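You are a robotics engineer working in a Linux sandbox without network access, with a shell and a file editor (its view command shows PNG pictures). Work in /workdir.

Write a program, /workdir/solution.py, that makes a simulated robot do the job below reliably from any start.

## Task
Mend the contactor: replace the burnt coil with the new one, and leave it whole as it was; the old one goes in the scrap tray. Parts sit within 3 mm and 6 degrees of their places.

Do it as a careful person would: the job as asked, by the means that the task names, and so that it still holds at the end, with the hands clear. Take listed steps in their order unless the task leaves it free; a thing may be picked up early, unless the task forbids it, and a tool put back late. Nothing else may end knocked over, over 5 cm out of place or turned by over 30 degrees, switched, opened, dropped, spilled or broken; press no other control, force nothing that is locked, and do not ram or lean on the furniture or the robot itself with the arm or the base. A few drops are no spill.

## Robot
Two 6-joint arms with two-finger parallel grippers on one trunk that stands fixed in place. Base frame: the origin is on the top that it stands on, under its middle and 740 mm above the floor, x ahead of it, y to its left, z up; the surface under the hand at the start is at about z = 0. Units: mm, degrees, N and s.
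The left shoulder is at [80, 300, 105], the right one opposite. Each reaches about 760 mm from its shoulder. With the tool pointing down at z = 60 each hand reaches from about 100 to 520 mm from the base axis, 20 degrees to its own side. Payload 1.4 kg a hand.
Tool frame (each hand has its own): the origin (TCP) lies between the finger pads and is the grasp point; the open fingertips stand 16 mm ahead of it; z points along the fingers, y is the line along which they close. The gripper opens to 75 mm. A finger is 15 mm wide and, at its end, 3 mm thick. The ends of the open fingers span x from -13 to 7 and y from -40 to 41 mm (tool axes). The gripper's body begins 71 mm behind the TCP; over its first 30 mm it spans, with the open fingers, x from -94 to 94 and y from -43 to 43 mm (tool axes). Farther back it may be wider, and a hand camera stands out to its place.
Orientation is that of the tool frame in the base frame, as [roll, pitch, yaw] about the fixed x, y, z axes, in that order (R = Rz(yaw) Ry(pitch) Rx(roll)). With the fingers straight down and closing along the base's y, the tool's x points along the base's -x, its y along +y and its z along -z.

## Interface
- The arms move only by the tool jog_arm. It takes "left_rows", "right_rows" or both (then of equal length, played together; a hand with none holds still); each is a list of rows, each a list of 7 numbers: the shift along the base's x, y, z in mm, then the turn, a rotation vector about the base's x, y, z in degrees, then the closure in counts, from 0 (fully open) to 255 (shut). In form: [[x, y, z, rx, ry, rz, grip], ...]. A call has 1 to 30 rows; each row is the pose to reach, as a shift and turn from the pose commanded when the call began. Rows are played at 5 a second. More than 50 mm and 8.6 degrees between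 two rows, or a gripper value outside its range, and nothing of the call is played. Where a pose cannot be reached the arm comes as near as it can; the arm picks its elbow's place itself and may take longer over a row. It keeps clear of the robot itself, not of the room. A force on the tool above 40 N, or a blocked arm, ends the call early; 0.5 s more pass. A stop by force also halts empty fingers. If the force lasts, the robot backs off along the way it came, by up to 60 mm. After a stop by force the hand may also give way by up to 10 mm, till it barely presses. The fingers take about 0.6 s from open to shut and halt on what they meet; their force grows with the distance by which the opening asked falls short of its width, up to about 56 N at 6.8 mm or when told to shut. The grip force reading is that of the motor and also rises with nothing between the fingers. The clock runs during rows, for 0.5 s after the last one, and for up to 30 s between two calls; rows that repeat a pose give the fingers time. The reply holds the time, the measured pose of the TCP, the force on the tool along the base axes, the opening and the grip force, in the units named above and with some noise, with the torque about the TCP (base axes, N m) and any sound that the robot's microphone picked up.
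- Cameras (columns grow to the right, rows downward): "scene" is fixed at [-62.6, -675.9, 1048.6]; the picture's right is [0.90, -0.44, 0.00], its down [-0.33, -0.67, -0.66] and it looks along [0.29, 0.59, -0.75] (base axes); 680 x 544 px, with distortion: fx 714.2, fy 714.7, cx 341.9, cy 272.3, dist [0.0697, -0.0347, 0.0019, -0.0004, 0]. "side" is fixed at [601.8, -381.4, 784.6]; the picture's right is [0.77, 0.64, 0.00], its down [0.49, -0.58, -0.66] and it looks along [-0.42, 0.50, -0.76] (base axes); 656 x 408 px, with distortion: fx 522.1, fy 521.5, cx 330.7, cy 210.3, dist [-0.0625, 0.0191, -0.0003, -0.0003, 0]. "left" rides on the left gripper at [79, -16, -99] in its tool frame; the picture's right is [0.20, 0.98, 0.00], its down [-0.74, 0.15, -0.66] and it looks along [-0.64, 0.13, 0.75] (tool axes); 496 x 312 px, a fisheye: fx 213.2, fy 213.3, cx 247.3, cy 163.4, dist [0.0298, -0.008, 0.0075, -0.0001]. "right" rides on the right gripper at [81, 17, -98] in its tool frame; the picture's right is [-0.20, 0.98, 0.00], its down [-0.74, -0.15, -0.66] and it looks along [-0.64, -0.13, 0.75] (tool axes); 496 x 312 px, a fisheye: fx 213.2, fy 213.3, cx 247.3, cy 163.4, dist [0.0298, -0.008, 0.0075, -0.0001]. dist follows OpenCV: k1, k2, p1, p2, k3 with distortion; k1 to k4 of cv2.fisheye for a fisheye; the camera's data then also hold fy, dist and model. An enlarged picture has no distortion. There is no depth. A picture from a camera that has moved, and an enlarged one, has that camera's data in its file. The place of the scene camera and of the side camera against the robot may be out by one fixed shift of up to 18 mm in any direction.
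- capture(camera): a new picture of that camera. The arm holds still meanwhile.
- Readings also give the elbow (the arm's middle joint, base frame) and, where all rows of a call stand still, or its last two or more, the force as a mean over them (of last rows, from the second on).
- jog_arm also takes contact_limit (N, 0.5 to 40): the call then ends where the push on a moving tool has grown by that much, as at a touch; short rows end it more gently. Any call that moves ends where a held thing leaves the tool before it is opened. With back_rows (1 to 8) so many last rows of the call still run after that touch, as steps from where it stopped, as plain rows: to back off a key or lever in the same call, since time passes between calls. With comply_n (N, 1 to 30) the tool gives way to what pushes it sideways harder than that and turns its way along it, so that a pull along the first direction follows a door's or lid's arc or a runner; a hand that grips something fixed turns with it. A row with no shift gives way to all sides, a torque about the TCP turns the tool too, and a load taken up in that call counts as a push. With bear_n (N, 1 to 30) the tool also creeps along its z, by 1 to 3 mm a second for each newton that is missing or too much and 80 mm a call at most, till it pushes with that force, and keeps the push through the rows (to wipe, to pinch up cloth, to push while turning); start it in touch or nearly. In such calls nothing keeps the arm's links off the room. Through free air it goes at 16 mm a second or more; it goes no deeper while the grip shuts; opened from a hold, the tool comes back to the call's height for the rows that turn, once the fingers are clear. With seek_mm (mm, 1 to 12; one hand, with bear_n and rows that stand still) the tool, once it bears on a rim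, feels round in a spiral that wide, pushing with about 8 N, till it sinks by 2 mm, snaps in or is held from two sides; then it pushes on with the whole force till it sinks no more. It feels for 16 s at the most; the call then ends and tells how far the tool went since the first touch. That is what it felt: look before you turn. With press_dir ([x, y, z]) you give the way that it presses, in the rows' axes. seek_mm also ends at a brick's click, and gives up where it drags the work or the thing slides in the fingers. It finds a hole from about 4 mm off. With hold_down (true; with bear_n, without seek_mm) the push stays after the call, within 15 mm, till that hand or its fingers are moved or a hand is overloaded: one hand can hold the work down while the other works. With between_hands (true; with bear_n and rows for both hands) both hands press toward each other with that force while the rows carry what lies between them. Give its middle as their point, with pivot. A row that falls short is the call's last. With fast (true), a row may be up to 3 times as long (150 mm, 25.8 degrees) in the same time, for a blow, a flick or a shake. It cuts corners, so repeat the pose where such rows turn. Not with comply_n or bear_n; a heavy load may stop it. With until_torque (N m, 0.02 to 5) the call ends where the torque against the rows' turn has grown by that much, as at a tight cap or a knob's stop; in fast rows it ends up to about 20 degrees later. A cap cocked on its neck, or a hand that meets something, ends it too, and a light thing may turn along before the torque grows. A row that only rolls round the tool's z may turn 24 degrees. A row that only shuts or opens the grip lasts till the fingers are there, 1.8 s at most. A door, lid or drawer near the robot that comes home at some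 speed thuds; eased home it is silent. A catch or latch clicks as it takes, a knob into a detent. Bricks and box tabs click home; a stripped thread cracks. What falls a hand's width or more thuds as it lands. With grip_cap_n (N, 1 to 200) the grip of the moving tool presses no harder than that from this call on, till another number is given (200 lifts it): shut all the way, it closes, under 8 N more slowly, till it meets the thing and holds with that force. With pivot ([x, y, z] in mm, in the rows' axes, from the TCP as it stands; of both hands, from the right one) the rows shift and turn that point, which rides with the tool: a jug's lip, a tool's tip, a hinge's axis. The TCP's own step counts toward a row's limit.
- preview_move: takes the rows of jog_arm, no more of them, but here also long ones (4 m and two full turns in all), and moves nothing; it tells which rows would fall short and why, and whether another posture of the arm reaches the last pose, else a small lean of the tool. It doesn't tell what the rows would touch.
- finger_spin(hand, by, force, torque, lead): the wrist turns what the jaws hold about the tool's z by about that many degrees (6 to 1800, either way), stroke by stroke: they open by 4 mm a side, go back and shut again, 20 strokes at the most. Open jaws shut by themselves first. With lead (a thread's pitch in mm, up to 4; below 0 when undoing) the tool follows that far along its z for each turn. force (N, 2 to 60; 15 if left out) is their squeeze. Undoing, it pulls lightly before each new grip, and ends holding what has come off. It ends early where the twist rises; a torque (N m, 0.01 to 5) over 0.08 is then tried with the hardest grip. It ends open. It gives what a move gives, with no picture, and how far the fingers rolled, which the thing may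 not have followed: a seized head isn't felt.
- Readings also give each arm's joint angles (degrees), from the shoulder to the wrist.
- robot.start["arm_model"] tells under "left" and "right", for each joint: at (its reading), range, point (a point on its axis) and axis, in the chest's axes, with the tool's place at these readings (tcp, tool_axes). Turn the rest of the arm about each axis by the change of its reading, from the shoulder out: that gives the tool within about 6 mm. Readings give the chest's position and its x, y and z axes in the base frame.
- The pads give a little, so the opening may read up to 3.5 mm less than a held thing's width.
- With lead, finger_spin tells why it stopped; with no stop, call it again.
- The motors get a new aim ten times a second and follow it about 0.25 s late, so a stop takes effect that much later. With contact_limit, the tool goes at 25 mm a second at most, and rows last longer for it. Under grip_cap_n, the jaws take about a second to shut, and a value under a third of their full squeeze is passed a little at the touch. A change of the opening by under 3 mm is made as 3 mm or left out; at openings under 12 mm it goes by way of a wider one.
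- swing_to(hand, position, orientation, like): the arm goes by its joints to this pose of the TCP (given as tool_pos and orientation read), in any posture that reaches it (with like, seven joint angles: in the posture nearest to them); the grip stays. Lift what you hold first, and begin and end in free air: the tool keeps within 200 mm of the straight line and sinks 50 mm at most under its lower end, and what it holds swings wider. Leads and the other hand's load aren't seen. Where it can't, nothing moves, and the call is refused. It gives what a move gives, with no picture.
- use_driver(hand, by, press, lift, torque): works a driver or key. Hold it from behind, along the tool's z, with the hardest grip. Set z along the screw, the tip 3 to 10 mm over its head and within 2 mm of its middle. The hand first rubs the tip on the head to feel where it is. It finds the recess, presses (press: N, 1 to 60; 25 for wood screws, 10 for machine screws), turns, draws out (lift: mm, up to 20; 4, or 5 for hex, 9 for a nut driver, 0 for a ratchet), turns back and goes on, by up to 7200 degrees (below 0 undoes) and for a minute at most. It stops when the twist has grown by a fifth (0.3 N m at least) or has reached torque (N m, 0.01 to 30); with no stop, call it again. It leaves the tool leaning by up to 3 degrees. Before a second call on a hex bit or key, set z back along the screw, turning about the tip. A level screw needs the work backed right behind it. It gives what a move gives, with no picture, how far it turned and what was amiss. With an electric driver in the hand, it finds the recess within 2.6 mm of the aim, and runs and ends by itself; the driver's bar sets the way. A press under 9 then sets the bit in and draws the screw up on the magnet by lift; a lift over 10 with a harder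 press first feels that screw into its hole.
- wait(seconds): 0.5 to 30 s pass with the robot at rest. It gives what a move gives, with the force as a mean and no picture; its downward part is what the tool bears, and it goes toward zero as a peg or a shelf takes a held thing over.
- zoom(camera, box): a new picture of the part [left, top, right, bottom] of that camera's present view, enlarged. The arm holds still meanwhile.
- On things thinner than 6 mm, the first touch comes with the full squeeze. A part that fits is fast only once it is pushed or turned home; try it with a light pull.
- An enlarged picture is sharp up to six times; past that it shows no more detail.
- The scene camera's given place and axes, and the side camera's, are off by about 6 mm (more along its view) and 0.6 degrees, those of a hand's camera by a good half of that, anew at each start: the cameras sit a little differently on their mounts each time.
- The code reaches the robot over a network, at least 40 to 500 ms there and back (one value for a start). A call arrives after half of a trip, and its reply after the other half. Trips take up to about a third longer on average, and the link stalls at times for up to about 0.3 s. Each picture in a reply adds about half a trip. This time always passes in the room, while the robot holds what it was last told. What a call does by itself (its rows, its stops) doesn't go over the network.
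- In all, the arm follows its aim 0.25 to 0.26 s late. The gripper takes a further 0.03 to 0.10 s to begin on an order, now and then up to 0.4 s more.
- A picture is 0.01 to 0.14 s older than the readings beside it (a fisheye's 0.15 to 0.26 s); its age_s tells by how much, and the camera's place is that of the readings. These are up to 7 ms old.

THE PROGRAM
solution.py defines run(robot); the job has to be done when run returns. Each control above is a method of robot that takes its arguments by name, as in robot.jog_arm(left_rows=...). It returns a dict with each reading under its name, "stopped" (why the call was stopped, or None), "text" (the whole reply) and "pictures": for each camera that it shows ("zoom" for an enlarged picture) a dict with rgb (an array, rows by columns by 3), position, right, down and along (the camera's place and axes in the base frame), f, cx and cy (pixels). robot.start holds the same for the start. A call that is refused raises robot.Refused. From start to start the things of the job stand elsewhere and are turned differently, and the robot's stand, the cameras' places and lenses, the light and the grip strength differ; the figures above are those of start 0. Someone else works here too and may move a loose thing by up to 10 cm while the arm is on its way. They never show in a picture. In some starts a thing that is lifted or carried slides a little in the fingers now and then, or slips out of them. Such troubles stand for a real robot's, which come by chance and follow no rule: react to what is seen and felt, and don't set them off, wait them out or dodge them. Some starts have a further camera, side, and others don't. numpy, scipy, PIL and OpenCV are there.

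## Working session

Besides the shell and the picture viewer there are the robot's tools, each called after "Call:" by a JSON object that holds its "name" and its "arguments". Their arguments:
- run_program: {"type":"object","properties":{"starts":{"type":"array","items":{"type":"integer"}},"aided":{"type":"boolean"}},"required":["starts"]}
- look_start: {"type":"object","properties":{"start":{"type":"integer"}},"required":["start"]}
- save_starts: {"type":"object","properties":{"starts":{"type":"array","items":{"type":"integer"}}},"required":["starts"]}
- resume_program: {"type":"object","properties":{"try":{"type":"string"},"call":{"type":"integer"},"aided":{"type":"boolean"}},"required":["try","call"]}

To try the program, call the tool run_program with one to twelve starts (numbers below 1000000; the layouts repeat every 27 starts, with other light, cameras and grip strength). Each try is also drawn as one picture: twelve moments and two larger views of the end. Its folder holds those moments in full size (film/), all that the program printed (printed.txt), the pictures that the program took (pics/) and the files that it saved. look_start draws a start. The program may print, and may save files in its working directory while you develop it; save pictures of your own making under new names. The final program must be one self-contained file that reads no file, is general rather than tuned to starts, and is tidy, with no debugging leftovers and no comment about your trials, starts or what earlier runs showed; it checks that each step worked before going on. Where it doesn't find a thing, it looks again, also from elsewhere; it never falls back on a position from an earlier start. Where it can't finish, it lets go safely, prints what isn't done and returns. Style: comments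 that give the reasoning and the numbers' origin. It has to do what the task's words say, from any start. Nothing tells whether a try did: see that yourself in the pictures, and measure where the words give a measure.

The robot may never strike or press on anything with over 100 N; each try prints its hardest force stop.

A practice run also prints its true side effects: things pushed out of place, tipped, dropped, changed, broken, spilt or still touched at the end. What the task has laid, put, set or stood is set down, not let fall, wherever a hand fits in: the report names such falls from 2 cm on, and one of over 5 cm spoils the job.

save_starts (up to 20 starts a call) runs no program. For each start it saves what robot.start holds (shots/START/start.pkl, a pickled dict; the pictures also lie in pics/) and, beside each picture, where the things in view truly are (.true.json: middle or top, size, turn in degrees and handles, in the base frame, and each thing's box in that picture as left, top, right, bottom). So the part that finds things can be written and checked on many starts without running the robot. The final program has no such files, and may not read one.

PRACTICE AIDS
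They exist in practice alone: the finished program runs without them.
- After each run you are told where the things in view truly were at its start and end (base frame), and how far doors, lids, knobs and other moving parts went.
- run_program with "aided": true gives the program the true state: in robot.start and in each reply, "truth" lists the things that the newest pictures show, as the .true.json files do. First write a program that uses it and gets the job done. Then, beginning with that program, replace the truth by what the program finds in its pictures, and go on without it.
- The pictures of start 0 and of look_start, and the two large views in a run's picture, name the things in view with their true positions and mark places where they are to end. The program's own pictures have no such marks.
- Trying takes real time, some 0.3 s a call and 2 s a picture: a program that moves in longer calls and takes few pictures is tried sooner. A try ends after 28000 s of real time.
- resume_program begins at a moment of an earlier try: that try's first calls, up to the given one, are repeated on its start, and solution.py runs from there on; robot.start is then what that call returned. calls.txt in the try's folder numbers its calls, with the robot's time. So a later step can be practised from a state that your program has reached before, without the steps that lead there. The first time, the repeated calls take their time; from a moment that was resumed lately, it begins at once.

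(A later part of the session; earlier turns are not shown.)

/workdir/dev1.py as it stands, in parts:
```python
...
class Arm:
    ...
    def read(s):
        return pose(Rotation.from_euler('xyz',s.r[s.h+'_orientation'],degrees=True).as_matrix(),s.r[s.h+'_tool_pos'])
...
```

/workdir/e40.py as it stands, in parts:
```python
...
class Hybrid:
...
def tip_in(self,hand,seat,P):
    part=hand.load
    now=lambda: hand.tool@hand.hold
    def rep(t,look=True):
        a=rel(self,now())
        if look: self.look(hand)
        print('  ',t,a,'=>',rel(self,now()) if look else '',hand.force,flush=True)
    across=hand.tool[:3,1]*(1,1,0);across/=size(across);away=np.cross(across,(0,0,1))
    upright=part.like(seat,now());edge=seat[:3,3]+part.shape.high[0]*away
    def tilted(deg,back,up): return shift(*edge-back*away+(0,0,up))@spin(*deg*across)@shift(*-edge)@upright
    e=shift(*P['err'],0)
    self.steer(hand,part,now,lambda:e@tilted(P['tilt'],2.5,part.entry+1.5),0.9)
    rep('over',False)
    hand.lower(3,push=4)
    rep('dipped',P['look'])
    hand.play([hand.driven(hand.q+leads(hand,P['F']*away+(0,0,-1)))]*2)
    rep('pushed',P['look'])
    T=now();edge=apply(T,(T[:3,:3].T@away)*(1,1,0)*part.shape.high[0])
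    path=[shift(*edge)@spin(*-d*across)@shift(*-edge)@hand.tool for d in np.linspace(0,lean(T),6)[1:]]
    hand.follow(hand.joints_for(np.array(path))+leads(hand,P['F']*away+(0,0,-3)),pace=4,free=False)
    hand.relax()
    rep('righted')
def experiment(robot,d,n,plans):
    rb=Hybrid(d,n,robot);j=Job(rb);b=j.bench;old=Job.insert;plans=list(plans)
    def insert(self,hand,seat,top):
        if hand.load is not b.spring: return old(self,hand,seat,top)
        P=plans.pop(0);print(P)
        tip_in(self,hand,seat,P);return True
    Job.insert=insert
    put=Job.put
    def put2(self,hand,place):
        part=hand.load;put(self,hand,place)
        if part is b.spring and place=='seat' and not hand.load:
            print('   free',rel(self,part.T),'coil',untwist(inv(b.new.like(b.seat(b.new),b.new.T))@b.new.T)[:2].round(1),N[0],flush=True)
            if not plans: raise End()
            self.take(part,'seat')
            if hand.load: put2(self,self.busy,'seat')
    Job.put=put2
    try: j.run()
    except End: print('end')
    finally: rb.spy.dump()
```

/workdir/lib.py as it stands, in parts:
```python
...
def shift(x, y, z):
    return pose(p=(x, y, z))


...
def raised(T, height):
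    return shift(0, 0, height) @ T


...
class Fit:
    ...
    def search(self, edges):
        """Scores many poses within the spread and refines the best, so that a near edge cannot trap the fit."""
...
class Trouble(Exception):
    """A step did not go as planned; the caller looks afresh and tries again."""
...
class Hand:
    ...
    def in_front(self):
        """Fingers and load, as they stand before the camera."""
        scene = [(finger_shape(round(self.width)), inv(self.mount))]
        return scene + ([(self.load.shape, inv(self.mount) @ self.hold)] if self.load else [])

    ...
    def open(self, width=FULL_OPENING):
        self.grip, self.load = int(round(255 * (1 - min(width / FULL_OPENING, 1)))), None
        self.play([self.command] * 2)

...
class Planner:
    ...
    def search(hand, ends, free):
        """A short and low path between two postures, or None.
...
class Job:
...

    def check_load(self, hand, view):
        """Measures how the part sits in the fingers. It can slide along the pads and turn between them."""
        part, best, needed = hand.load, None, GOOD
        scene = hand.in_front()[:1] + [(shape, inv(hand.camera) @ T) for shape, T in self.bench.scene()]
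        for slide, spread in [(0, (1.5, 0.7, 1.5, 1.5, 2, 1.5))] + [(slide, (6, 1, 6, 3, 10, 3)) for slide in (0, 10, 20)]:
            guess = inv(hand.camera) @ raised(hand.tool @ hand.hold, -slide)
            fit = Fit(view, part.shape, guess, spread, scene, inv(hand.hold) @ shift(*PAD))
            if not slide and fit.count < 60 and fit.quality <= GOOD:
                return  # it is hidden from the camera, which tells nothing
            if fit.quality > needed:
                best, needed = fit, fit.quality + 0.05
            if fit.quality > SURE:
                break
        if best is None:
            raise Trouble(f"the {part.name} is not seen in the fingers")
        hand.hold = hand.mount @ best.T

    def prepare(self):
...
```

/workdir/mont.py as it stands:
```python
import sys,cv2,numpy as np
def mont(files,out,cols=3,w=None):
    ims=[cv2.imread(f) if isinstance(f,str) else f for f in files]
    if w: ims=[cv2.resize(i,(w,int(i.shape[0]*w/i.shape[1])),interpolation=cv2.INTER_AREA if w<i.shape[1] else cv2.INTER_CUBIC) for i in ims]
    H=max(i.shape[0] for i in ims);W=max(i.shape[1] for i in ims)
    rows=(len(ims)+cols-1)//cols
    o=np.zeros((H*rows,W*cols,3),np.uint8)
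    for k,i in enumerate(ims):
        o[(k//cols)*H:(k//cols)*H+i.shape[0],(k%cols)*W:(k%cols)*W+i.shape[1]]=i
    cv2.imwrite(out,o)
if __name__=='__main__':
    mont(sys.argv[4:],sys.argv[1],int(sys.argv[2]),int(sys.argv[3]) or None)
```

Call:
{"name": "resume_program", "arguments": {"try": "026_start19", "call": 227}}

```text
start 19: the program ran to its end; ended at 645 s after 59 calls; force stops 0; side effects: none; picture: runs/027_start19/film.png
truly, at the start (base frame, mm): new coil middle [221.0, 170.0, 16.0], turned -17.0 degrees; contactor cover middle [300.0, 80.0, 69.0], turned -90.0 degrees; scrap tray top [339.0, -93.0, 3.0], turned -74.0 degrees; scrap tray middle [339.0, -93.0, 18.0], turned -74.0 degrees; green coil middle [150.0, -380.0, 25.0], turned 9.0 degrees; leaflet middle [526.0, 46.0, 133.0], turned -91.0 degrees
truly, at the end (base frame, mm): new coil middle [301.0, 79.0, 36.0], turned -90.0 degrees; return spring middle [301.0, 79.0, 58.0], turned -91.0 degrees; contact carrier middle [326.0, 248.0, 25.0], turned -86.0 degrees; contactor cover middle [340.0, 392.0, 45.0], turned -56.0 degrees; burnt coil middle [337.0, -90.0, 20.0], turned -146.0 degrees; scrap tray top [339.0, -93.0, 3.0], turned -74.0 degrees; green coil middle [150.0, -380.0, 25.0], turned 9.0 degrees; scrap tray middle [339.0, -93.0, 18.0], turned -74.0 degrees
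{'tilt': 9, 'F': 3, 'look': 1, 'err': (0, 0)}
   over [-2.2  1.6  7.   6.1  6.7] =>  [-0.7 -0.1 -1. ]
   dipped [-2.2  1.7  2.7  6.6  7.3] => [-2.4  1.6  2.2  6.4  7.2] [-2.1  1.8 -1.2]
   pushed [ 3.1 -2.1  1.9  5.6  6.2] => [ 1.8 -1.5  2.4  5.7  6.8] [-2.2  1.9 -0.5]
   righted [ 2.2 -1.8 -0.2  0.8 -0.5] => [ 2.1 -1.7 -0.4  0.1 -0.5] [ 2.2 -2.3  0.2]
   free [ 1.  -1.   0.5 -0.5  0.3] coil [ 0.3 -0.5] 246
{'tilt': 9, 'F': 3, 'look': 1, 'err': (0, 0)}
   over [-2.5  1.2  6.9  4.1  7.8] =>  [-0.1  0.5 -0.8]
   dipped [-3.   1.4  1.8  4.7  8.5] => [ -3.8   2.2 -10.   -0.8  -2.3] [-0.4  0.1 -0.1]
   pushed [  1.8  -1.4 -10.5  -1.4  -3.4] => [ -2.7   0.6   2.6  -4.6 -11.7] [-2.7  1.  -0.8]
   righted [ -1.2   0.    0.  -10.7 -23.1] => [  6.3  -3.7 -10.8 -12.6 -33.4] [ 0.  -0.5 -0.2]
   free [  5.9  -3.1 -10.3 -10.1 -34.2] coil [ 0.3 -0.5] 276
Giving up (no hand can get at the spring). Not done: spring into its seat, carrier into its seat, cover into its seat.
```

```bash
cd /workdir && ls runs/027_start19/pics | head -40; grep -n "SPRING\|lower" runs/027_start19/log.txt | tail -42 | cut -c1-130
```

```text
265_zoom.json
265_zoom.png
269_zoom.json
269_zoom.png
272_zoom.json
272_zoom.png
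276_zoom.json
276_zoom.png
278_zoom.json
278_zoom.png
281_zoom.json
281_zoom.png
284_zoom.json
284_zoom.png
288_zoom.json
288_zoom.png
291_zoom.json
291_zoom.png
294_zoom.json
294_zoom.png
298_zoom.json
298_zoom.png
300_zoom.json
300_zoom.png
303_zoom.json
303_zoom.png
308_zoom.json
308_zoom.png
310_zoom.json
310_zoom.png
313_zoom.json
313_zoom.png
316_zoom.json
316_zoom.png
1:[228]     fit SPRING q=0.69 n=584 f=466 d=[ 0.3 -0.2 -0.4  0.3 -0.3 -0.2]
2:[228]     fit SPRING q=0.70 n=584 f=466 d=[ 0.4 -0.3 -0.5  0.5 -0.4 -0.5]
7:[231]     fit SPRING q=0.77 n=571 f=436 d=[-0.4  0.4  0.6  0.8 -0.4 -0.1]
11:[234]     fit SPRING q=0.83 n=579 f=434 d=[ 0.  -0.  -0.   0.2 -0.1 -0. ]
14:[237]   lower 3.0 held=False z 50.7 F [-2.1  1.8 -1.2]
15:[238]     fit SPRING q=0.74 n=569 f=425 d=[ 0.3 -0.2 -0.2 -0.3 -0.1 -0. ]
17:[240]     fit SPRING q=0.75 n=579 f=432 d=[-0.5  0.4  0.3  0.1  0.6 -0.1]
19:[243]     fit SPRING q=0.74 n=527 f=435 d=[ 0.1 -0.  -0.  -0.6 -0.1 -0.1]
23:[246]     fit SPRING q=0.87 n=573 f=490 d=[-1.1  0.7  0.9 -0.6  0.7 -0.7]
29:[249]     fit SPRING q=0.87 n=569 f=504 d=[-0.2  0.1  0.2 -0.1  0.2 -0.7]
35:[252]     fit SPRING q=0.91 n=554 f=438 d=[ 0.8 -0.3 -0.7  0.4 -0.6 -0.2]
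39:[255]     fit SPRING q=0.90 n=530 f=436 d=[ 0.6 -0.1 -0.4  0.4 -0.7 -0.3]
44:[259]     fit SPRING q=0.68 n=586 f=469 d=[ 0.8 -0.8 -0.4  0.4  0.1 -0.1]
45:[259]     fit SPRING q=0.67 n=594 f=469 d=[ 0.9 -0.8 -0.5  0.6  0.  -0.4]
46:[259]     fit SPRING q=0.44 n=363 f=469 d=[  8.9  -4.7   6.9 -12.7 -20.4  -0.3]
47:[259]     fit SPRING q=0.48 n=607 f=469 d=[ 3.3 -2.   7.6  4.5 10.1 -0.1]
53:[261]     fit SPRING q=0.67 n=584 f=469 d=[ 0.3 -0.1 -0.2  0.2 -0.2 -0.2]
54:[261]     fit SPRING q=0.67 n=584 f=469 d=[ 0.1  0.  -0.1 -0.1 -0.1 -0.8]
55:[261]     fit SPRING q=0.52 n=591 f=469 d=[ 2.8 -1.1  3.1  1.7  3.1 -0.8]
56:[261]     fit SPRING q=0.45 n=635 f=469 d=[ 0.2 -0.5  4.3  9.2 22.3  0.6]
61:[264]     fit SPRING q=0.72 n=577 f=438 d=[-0.6  0.3  0.6 -0.4  0.  -0.1]
64:[267]   lower 3.0 held=False z 49.8 F [-0.4  0.1 -0.1]
65:[268]     fit SPRING q=0.60 n=570 f=430 d=[-0.3  0.3  0.4  0.5 -0.2 -0.1]
66:[268]     fit SPRING q=0.65 n=516 f=430 d=[ 1.3 -0.6 -0.8 -1.8 -5.7  0.9]
67:[268]     fit SPRING q=0.42 n=427 f=430 d=[ 1.  -1.4  3.7  0.8  7.7 -2. ]
68:[268]     fit SPRING q=0.71 n=225 f=430 d=[ -1.9   1.2   7.7  -5.5 -10.8   0.2]
70:[270]     fit SPRING q=0.05 n=259 f=434 d=[ 3.4 -1.1  1.5  3.1 -1.4  0.4]
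71:[270]     fit SPRING q=0.56 n=355 f=434 d=[-3.1  1.3 13.2 -3.4 -8.3  1.2]
72:[270]     fit SPRING q=0.00 n=0 f=434 d=[ 0.  0.  0.  0.  0. -0.]
73:[270]     fit SPRING q=0.00 n=0 f=434 d=[ 0.  0.  0.  0.  0. -0.]
75:[273]     fit SPRING q=0.46 n=334 f=422 d=[ 0.9 -0.6 -1.7 -1.  -1.2  0.1]
76:[273]     fit SPRING q=0.40 n=380 f=422 d=[ 4.5 -3.1 -2.7  3.3  1.8  1.2]
77:[273]     fit SPRING q=0.25 n=198 f=422 d=[10.  -4.9 -2.3 -5.5 -9.4 -0.8]
78:[273]     fit SPRING q=0.65 n=106 f=422 d=[ 10.8  -5.7   4.6  -2.5 -10.3   1.4]
82:[276]     fit SPRING q=0.68 n=122 f=481 d=[ 0.   0.4  0.8  2.3 -0.9  0.7]
```

```bash
cd /workdir && python3 - <<'E'
import cv2,glob,numpy as np
from dv import mont
fs=sorted(glob.glob('runs/027_start19/pics/*.png'))
print([f[-12:] for f in fs])
ims=[]
for k in (3,4,5,6,13,14):
    im=cv2.imread(fs[k]);h,w=im.shape[:2];print(im.shape)
    ims.append(cv2.resize(im[int(.3*h):int(.75*h),int(.25*w):int(.7*w)],(500,500),interpolation=cv2.INTER_CUBIC))
mont(ims,'v/a.png',3)
E
```

```text
['265_zoom.png', '269_zoom.png', '272_zoom.png', '276_zoom.png', '278_zoom.png', '281_zoom.png', '284_zoom.png', '288_zoom.png', '291_zoom.png', '294_zoom.png', '298_zoom.png', '300_zoom.png', '303_zoom.png', '308_zoom.png', '310_zoom.png', '313_zoom.png', '316_zoom.png']
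(496, 496, 3)
(496, 496, 3)
(496, 496, 3)
(496, 496, 3)
(496, 496, 3)
(496, 496, 3)
```

View /workdir/v/a.png

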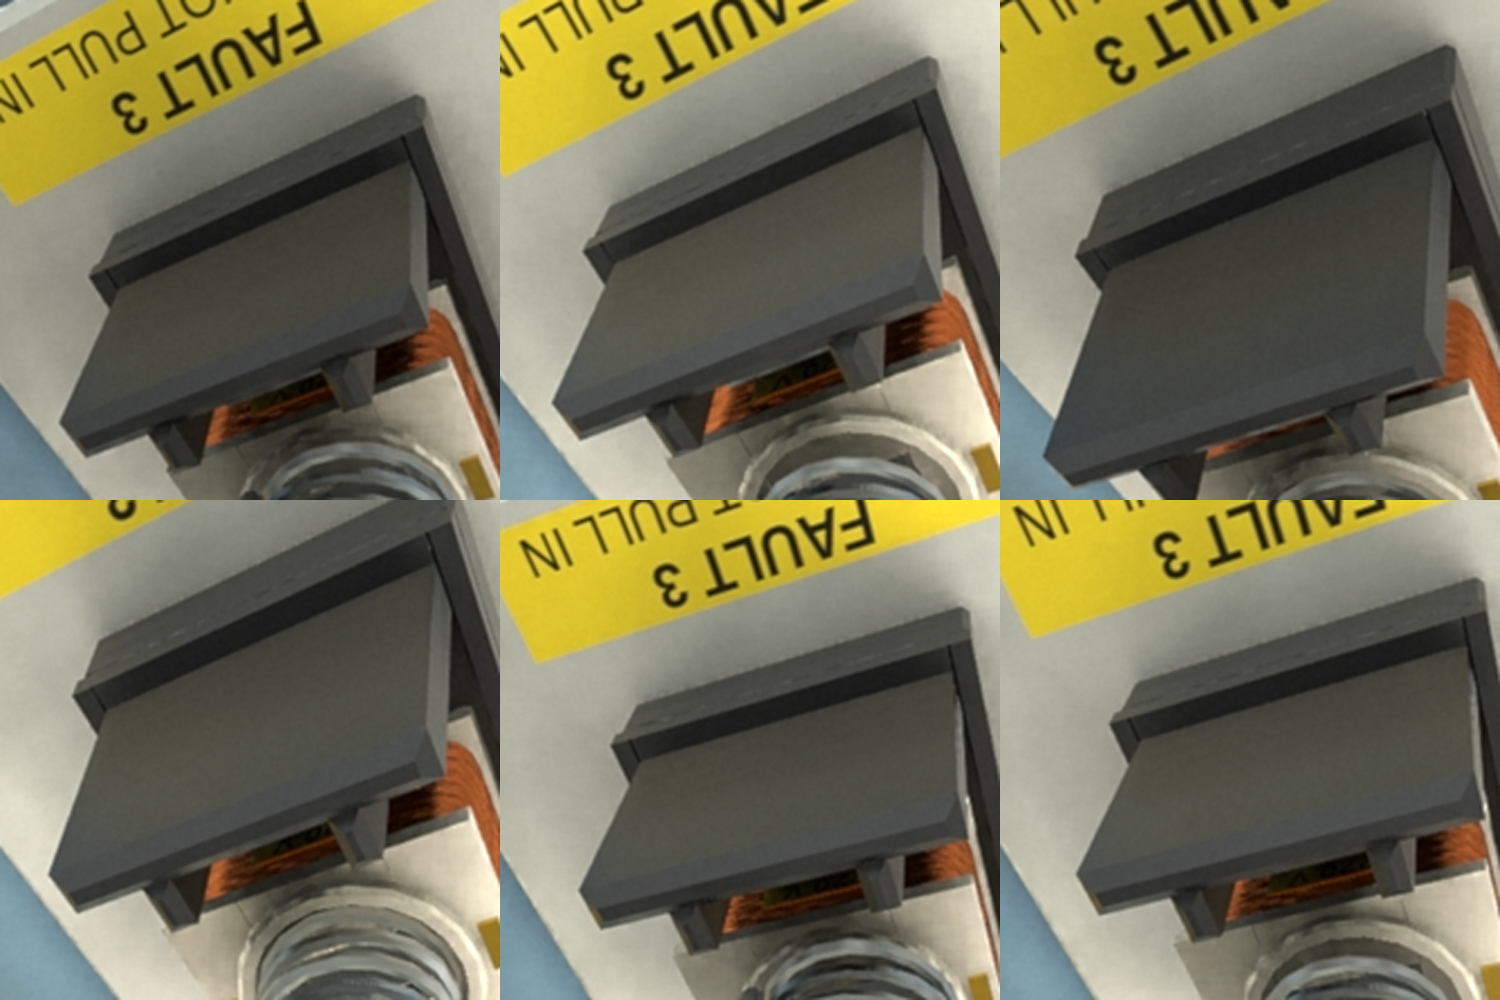

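```bash
cd /workdir && python3 - <<'E'
import cv2,glob,numpy as np
from dv import mont
fs=sorted(glob.glob('runs/027_start19/pics/*.png'))
ims=[]
for k in (3,4,5,6,13,16):
    im=cv2.imread(fs[k]);h,w=im.shape[:2]
    ims.append(cv2.resize(im[int(.62*h):int(1*h),int(.4*w):int(.78*w)],(480,480),interpolation=cv2.INTER_CUBIC))
mont(ims,'v/a.png',3)
E
```

```text
(no output)
```

View /workdir/v/a.png

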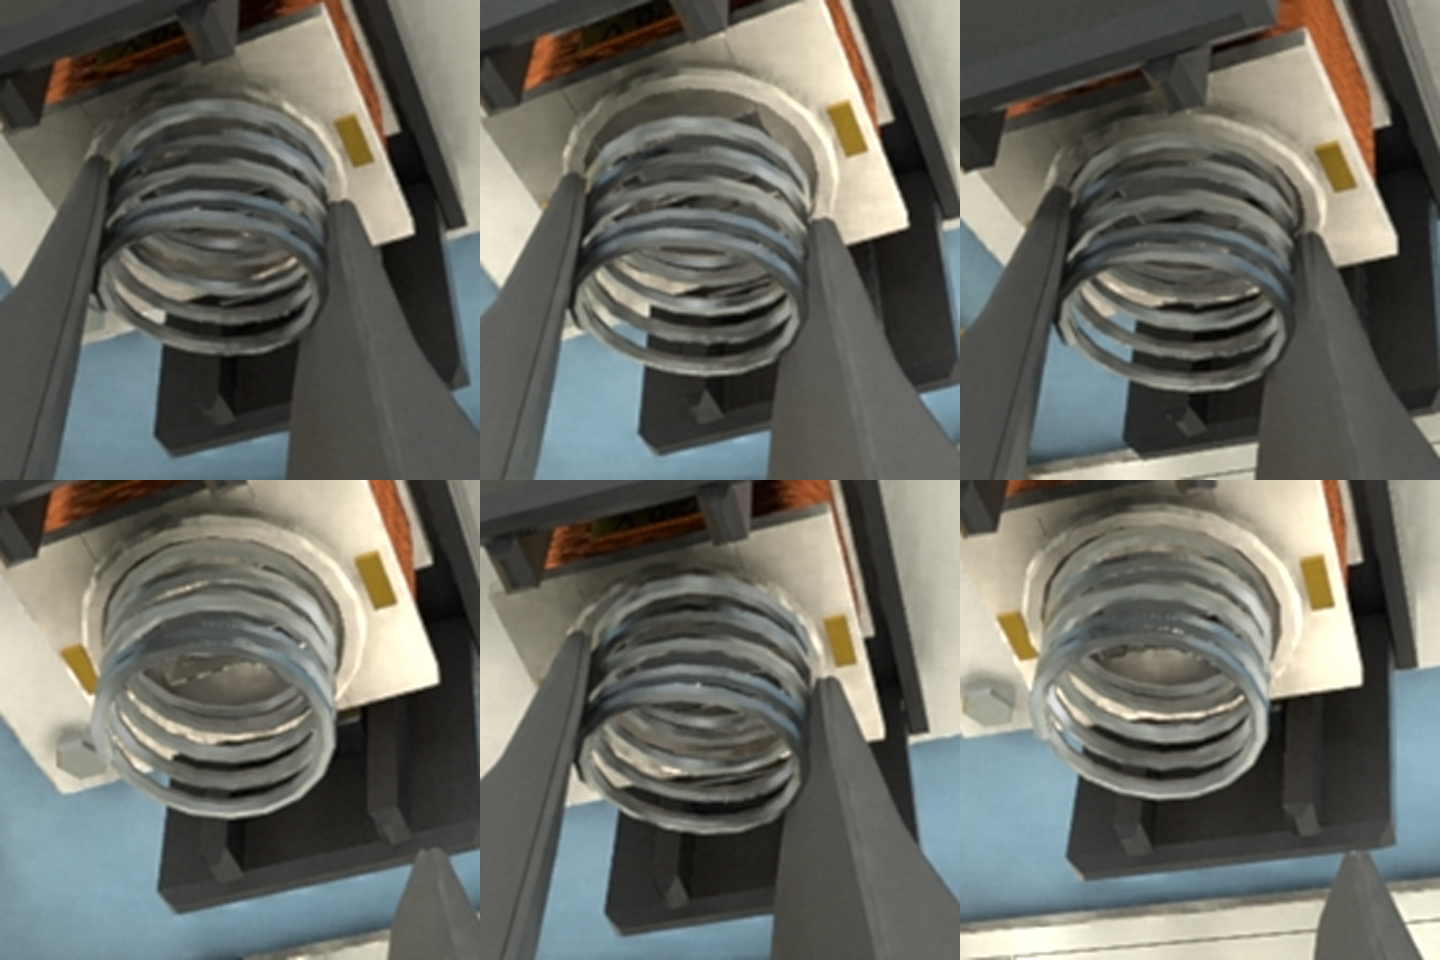

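```bash
cd /workdir && python3 - <<'E'
s=open('e40.py').read()
s=s.replace("def experiment(","""def check_load(self, hand, view):
    part, best, needed = hand.load, None, 0
    scene = hand.in_front()[:1] + [(shape, inv(hand.camera) @ T) for shape, T in self.bench.scene()]
    for slide, spread in [(0, (1.5, 0.7, 1.5, 1.5, 2, 1.5))] + [(slide, (6, 1, 6, 3, 10, 3)) for slide in (0, 10, 20)]:
        guess = inv(hand.camera) @ raised(hand.tool @ hand.hold, -slide)
        fit = Fit(view, part.shape, guess, spread, scene, inv(hand.hold) @ shift(*PAD))
        if not slide and fit.count < 60 and fit.quality <= GOOD:
            return
        merit=fit.quality*fit.count/(fit.count+100)
        if fit.quality > GOOD and merit>needed:
            best, needed = fit, merit + 0.07
        if fit.quality > SURE and best is fit:
            break
    if best is None:
        raise Trouble(f"the {part.name} is not seen in the fingers")
    hand.hold = hand.mount @ best.T
def experiment(""")
s=s.replace("P=plans.pop(0);print(P)","P=plans.pop(0);print(P);Job.check_load=check_load")
s=s.replace("rep('righted')","rep('righted',P['look'])")
open('e40.py','w').write(s)
E
cat > solution.py <<'E'
import sys;sys.path.insert(0,'/workdir')
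from e40 import *
def run(robot):
    experiment(robot,'026_start19',227,[dict(tilt=9,F=3,look=0,err=e) for e in ((0,0),(.7,1),(-.7,-1),(1,-.7),(-1,.7),(1.2,1.6),(-1.2,-1.6))])
E
```

```text
(no output)
```

Call:
{"name": "resume_program", "arguments": {"try": "026_start19", "call": 227}}

```text
start 19: the program ran to its end; ended at 716 s after 172 calls; force stops 0; side effects: none; picture: runs/028_start19/film.png
truly, at the start (base frame, mm): new coil middle [221.0, 170.0, 16.0], turned -17.0 degrees; contactor cover middle [300.0, 80.0, 69.0], turned -90.0 degrees; scrap tray top [339.0, -93.0, 3.0], turned -74.0 degrees; scrap tray middle [339.0, -93.0, 18.0], turned -74.0 degrees; green coil middle [150.0, -380.0, 25.0], turned 9.0 degrees; leaflet middle [526.0, 46.0, 133.0], turned -91.0 degrees
truly, at the end (base frame, mm): new coil middle [301.0, 79.0, 36.0], turned -90.0 degrees; return spring middle [302.0, 79.0, 58.0], turned -83.0 degrees; contact carrier middle [326.0, 248.0, 25.0], turned -86.0 degrees; contactor cover middle [340.0, 392.0, 45.0], turned -56.0 degrees; burnt coil middle [337.0, -90.0, 20.0], turned -146.0 degrees; scrap tray top [339.0, -93.0, 3.0], turned -74.0 degrees; green coil middle [150.0, -380.0, 25.0], turned 9.0 degrees; scrap tray middle [339.0, -93.0, 18.0], turned -74.0 degrees; leaflet middle [526.0, 46.0, 133.0], turned -91.0 degrees
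{'tilt': 9, 'F': 3, 'look': 0, 'err': (0, 0)}
   over [-2.   1.5  7.7  5.5  7. ] =>  [-0.4  1.5 -0.7]
   dipped [-2.2  2.1  1.9  6.2  7.8] =>  [-0.5  0.8 -0.2]
   pushed [ 3.1 -2.   1.5  5.2  6.8] =>  [-2.3  2.3 -1.3]
   righted [ 3.1 -2.3 -0.3  0.5 -0.2] =>  [ 0.9 -1.   0.4]
   free [ 1.1 -1.1  0.4 -0.4  0.2] coil [ 0.3 -0.5] 240
{'tilt': 9, 'F': 3, 'look': 0, 'err': (0.7, 1)}
   over [-1.8  1.8  7.8  3.2  7.6] =>  [-0.8  0.5 -0.2]
   dipped [-2.1  2.8  2.6  3.8  8.3] =>  [-0.8  1.6 -1.5]
   pushed [ 3.1 -1.1  2.3  3.   7.3] =>  [-1.5  1.5  0.5]
   righted [ 3.  -1.  -0.2 -0.6  0.6] =>  [ 0.9 -1.2  0.1]
   free [ 1.  -0.4  0.7 -0.6  0.5] coil [ 0.3 -0.5] 269
{'tilt': 9, 'F': 3, 'look': 0, 'err': (-0.7, -1)}
   over [-2.1  0.4  7.   4.2  7.6] =>  [ 1.7 -0.7  0.1]
   dipped [-2.6  1.4  2.1  5.   8.4] =>  [-0.7  0.2 -0.1]
   pushed [ 2.7 -1.2  2.   4.3  7.3] =>  [-2.8  2.3 -1.5]
   righted [ 3.1 -1.1 -0.2  0.1  0.1] =>  [ 1.9 -2.   0.7]
   free [ 0.8 -0.8  0.6 -0.5  0.3] coil [ 0.3 -0.5] 292
{'tilt': 9, 'F': 3, 'look': 0, 'err': (1, -0.7)}
   over [-0.9  1.2  6.2  3.9  8. ] =>  [ 2.  -0.1  0.9]
   dipped [-1.3  1.4  2.3  4.5  8.5] =>  [ 0.  -0.3  0.3]
   pushed [ 2.9 -1.9  2.4  3.9  7.7] =>  [-2.8  1.6 -0.4]
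   righted [ 3.2 -1.4 -0.2  0.2  0.2] =>  [-0.3 -0.3  0.3]
   free [ 1.  -1.1  0.4 -0.5  0.2] coil [ 0.3 -0.5] 322
{'tilt': 9, 'F': 3, 'look': 0, 'err': (-1, 0.7)}
   over [-3.3  1.7  8.2  3.7  8.1] =>  [-0.8  0.5  0. ]
   dipped [-3.8  2.4  3.   4.4  8.8] =>  [-0.4  0.5  0.5]
   pushed [ 2.4 -1.9  2.5  3.6  7.5] =>  [-2.5  1.5 -0.4]
   righted [ 2.3 -1.7 -0.  -0.2  0.4] =>  [-0.2  0.7  0.1]
   free [ 1.1 -0.8  0.4 -0.4  0.2] coil [ 0.3 -0.5] 348
{'tilt': 9, 'F': 3, 'look': 0, 'err': (1.2, 1.6)}
   over [-1.2  2.9  7.2  4.5  7.7] =>  [-0.6  0.9 -0.7]
   dipped [-2.2  3.1  4.2  4.9  8.1] =>  [ 0.2 -0.4 -0.3]
   pushed [ 3.3 -0.9  3.9  4.   7.1] =>  [-2.   1.6 -0.9]
   righted [ 3.5 -1.1 -0.3  0.3  0.3] =>  [ 1.1 -0.9  0.6]
   free [ 1.2 -0.6  0.2 -0.5  0.4] coil [ 0.3 -0.5] 374
{'tilt': 9, 'F': 3, 'look': 0, 'err': (-1.2, -1.6)}
   over [-2.4 -0.5  7.2  3.9  7.7] =>  [-0.3  1.  -0.5]
   dipped [-2.6 -0.3  2.6  4.5  8.2] =>  [ 1.8 -2.5  1.2]
   pushed [ 2.4 -2.2  2.6  4.   7.3] =>  [0.7 0.5 0. ]
   righted [ 3.1 -1.5 -0.2  0.2  0.1] =>  [ 1.1 -1.7  0.3]
   free [ 1.6 -0.9 -0.1 -0.5  0.2] coil [ 0.3 -0.5] 399
end
```

```bash
cd /workdir && python3 - <<'E'
import glob,re,os,numpy as np
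for d in sorted(glob.glob('runs/02[456]*')):
    part='';o=[]
    for l in open(d+'/log.txt'):
        m=re.search(r'> take (\w+)',l)
        if m: part=m.group(1)
        if '> insert' in l: ins=True;o.append('| '+part[:3])
        if '> take' in l or '> put' in l: ins=False
        m=re.search(r'lower \S+ held=(\w)\w+ z (\S+)',l)
        if m and part!='spring' and ins: o.append(m.group(1)+m.group(2))
        m=re.search(r'feel z (\S+)',l)
        if m and part!='spring': o.append('feel>'+m.group(1))
    print(d[5:],' '.join(o).replace('| spr ',''))
E
```

```text
024_start1 | new F39.7 T20.1 | car F62.4 T54.2 | cov F56.4 T25.2
024_start3 | new F41.2 T19.9 | car F62.0 T53.4 | cov F59.1 T25.2 | cov F59.5 T25.5 | cov | cov F58.8 T26.1 | cov F58.7 T26.0
024_start5 | new F41.1 T19.9 | car F63.0 T53.8 | cov F55.0 T26.2
024_start6 | new F38.1 T21.1 | car F61.8 T54.3 | car F63.3 T61.1 F64.3 T60.1 F64.3 T59.6 F62.0 T54.3 | cov F60.3 T25.6 | cov F58.5 T25.9
025_start1 | new F40.2 T20.7 | car F60.6 T53.7 | cov F58.8 T25.3
025_start10 | new T44.0 feel>27.7 T21.8 | new F43.0 T19.9 | new F41.6 T20.0 | car F63.3 T53.7 | cov F58.2 T25.4
025_start4 | new F41.6 T20.5
025_start7 | new F36.4 T20.5 | new F43.4 T20.6 | new F42.2 T20.1 | new F40.7 T20.2 | new F42.2 T20.9 | car F61.4 T54.2 | cov F60.2 T25.3
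025_start8 | new F42.1 T31.2 F37.9 T30.4 F37.2 T30.2 F41.9 T30.8 | new F40.6 T20.0 | car F60.9 T54.3 | cov F58.4 T25.8
025_start9 
026_start11 | new F40.2 T20.5 | car F64.3 T54.2 | cov F57.7 T25.9
026_start12 
026_start13 | new F41.7 T20.1 | car F62.3 T54.3 | cov F56.6 T26.0
026_start14 
026_start15 | new F41.6 T20.2 | car F61.8 T54.6 | cov F59.9 T25.5
026_start16 | new F38.7 T20.8 | car F64.5 T53.3 | cov F59.2 T25.6
026_start17 | new F41.6 T20.0 | car F61.0 T54.4 | cov F57.6 T25.8
026_start18 | new F39.3 T20.4 | car F60.7 T54.2 | cov F60.5 T25.4
026_start19 | new F38.6 T20.5 | car F63.5 T54.2 | cov F60.2 T25.5
026_start4 | new F40.6 T20.6 | car F63.6 T54.1 | cov F60.5 T25.6
026_start9 | new F41.7 T20.2 | car F64.6 T53.5 | cov F59.3 T25.7
```

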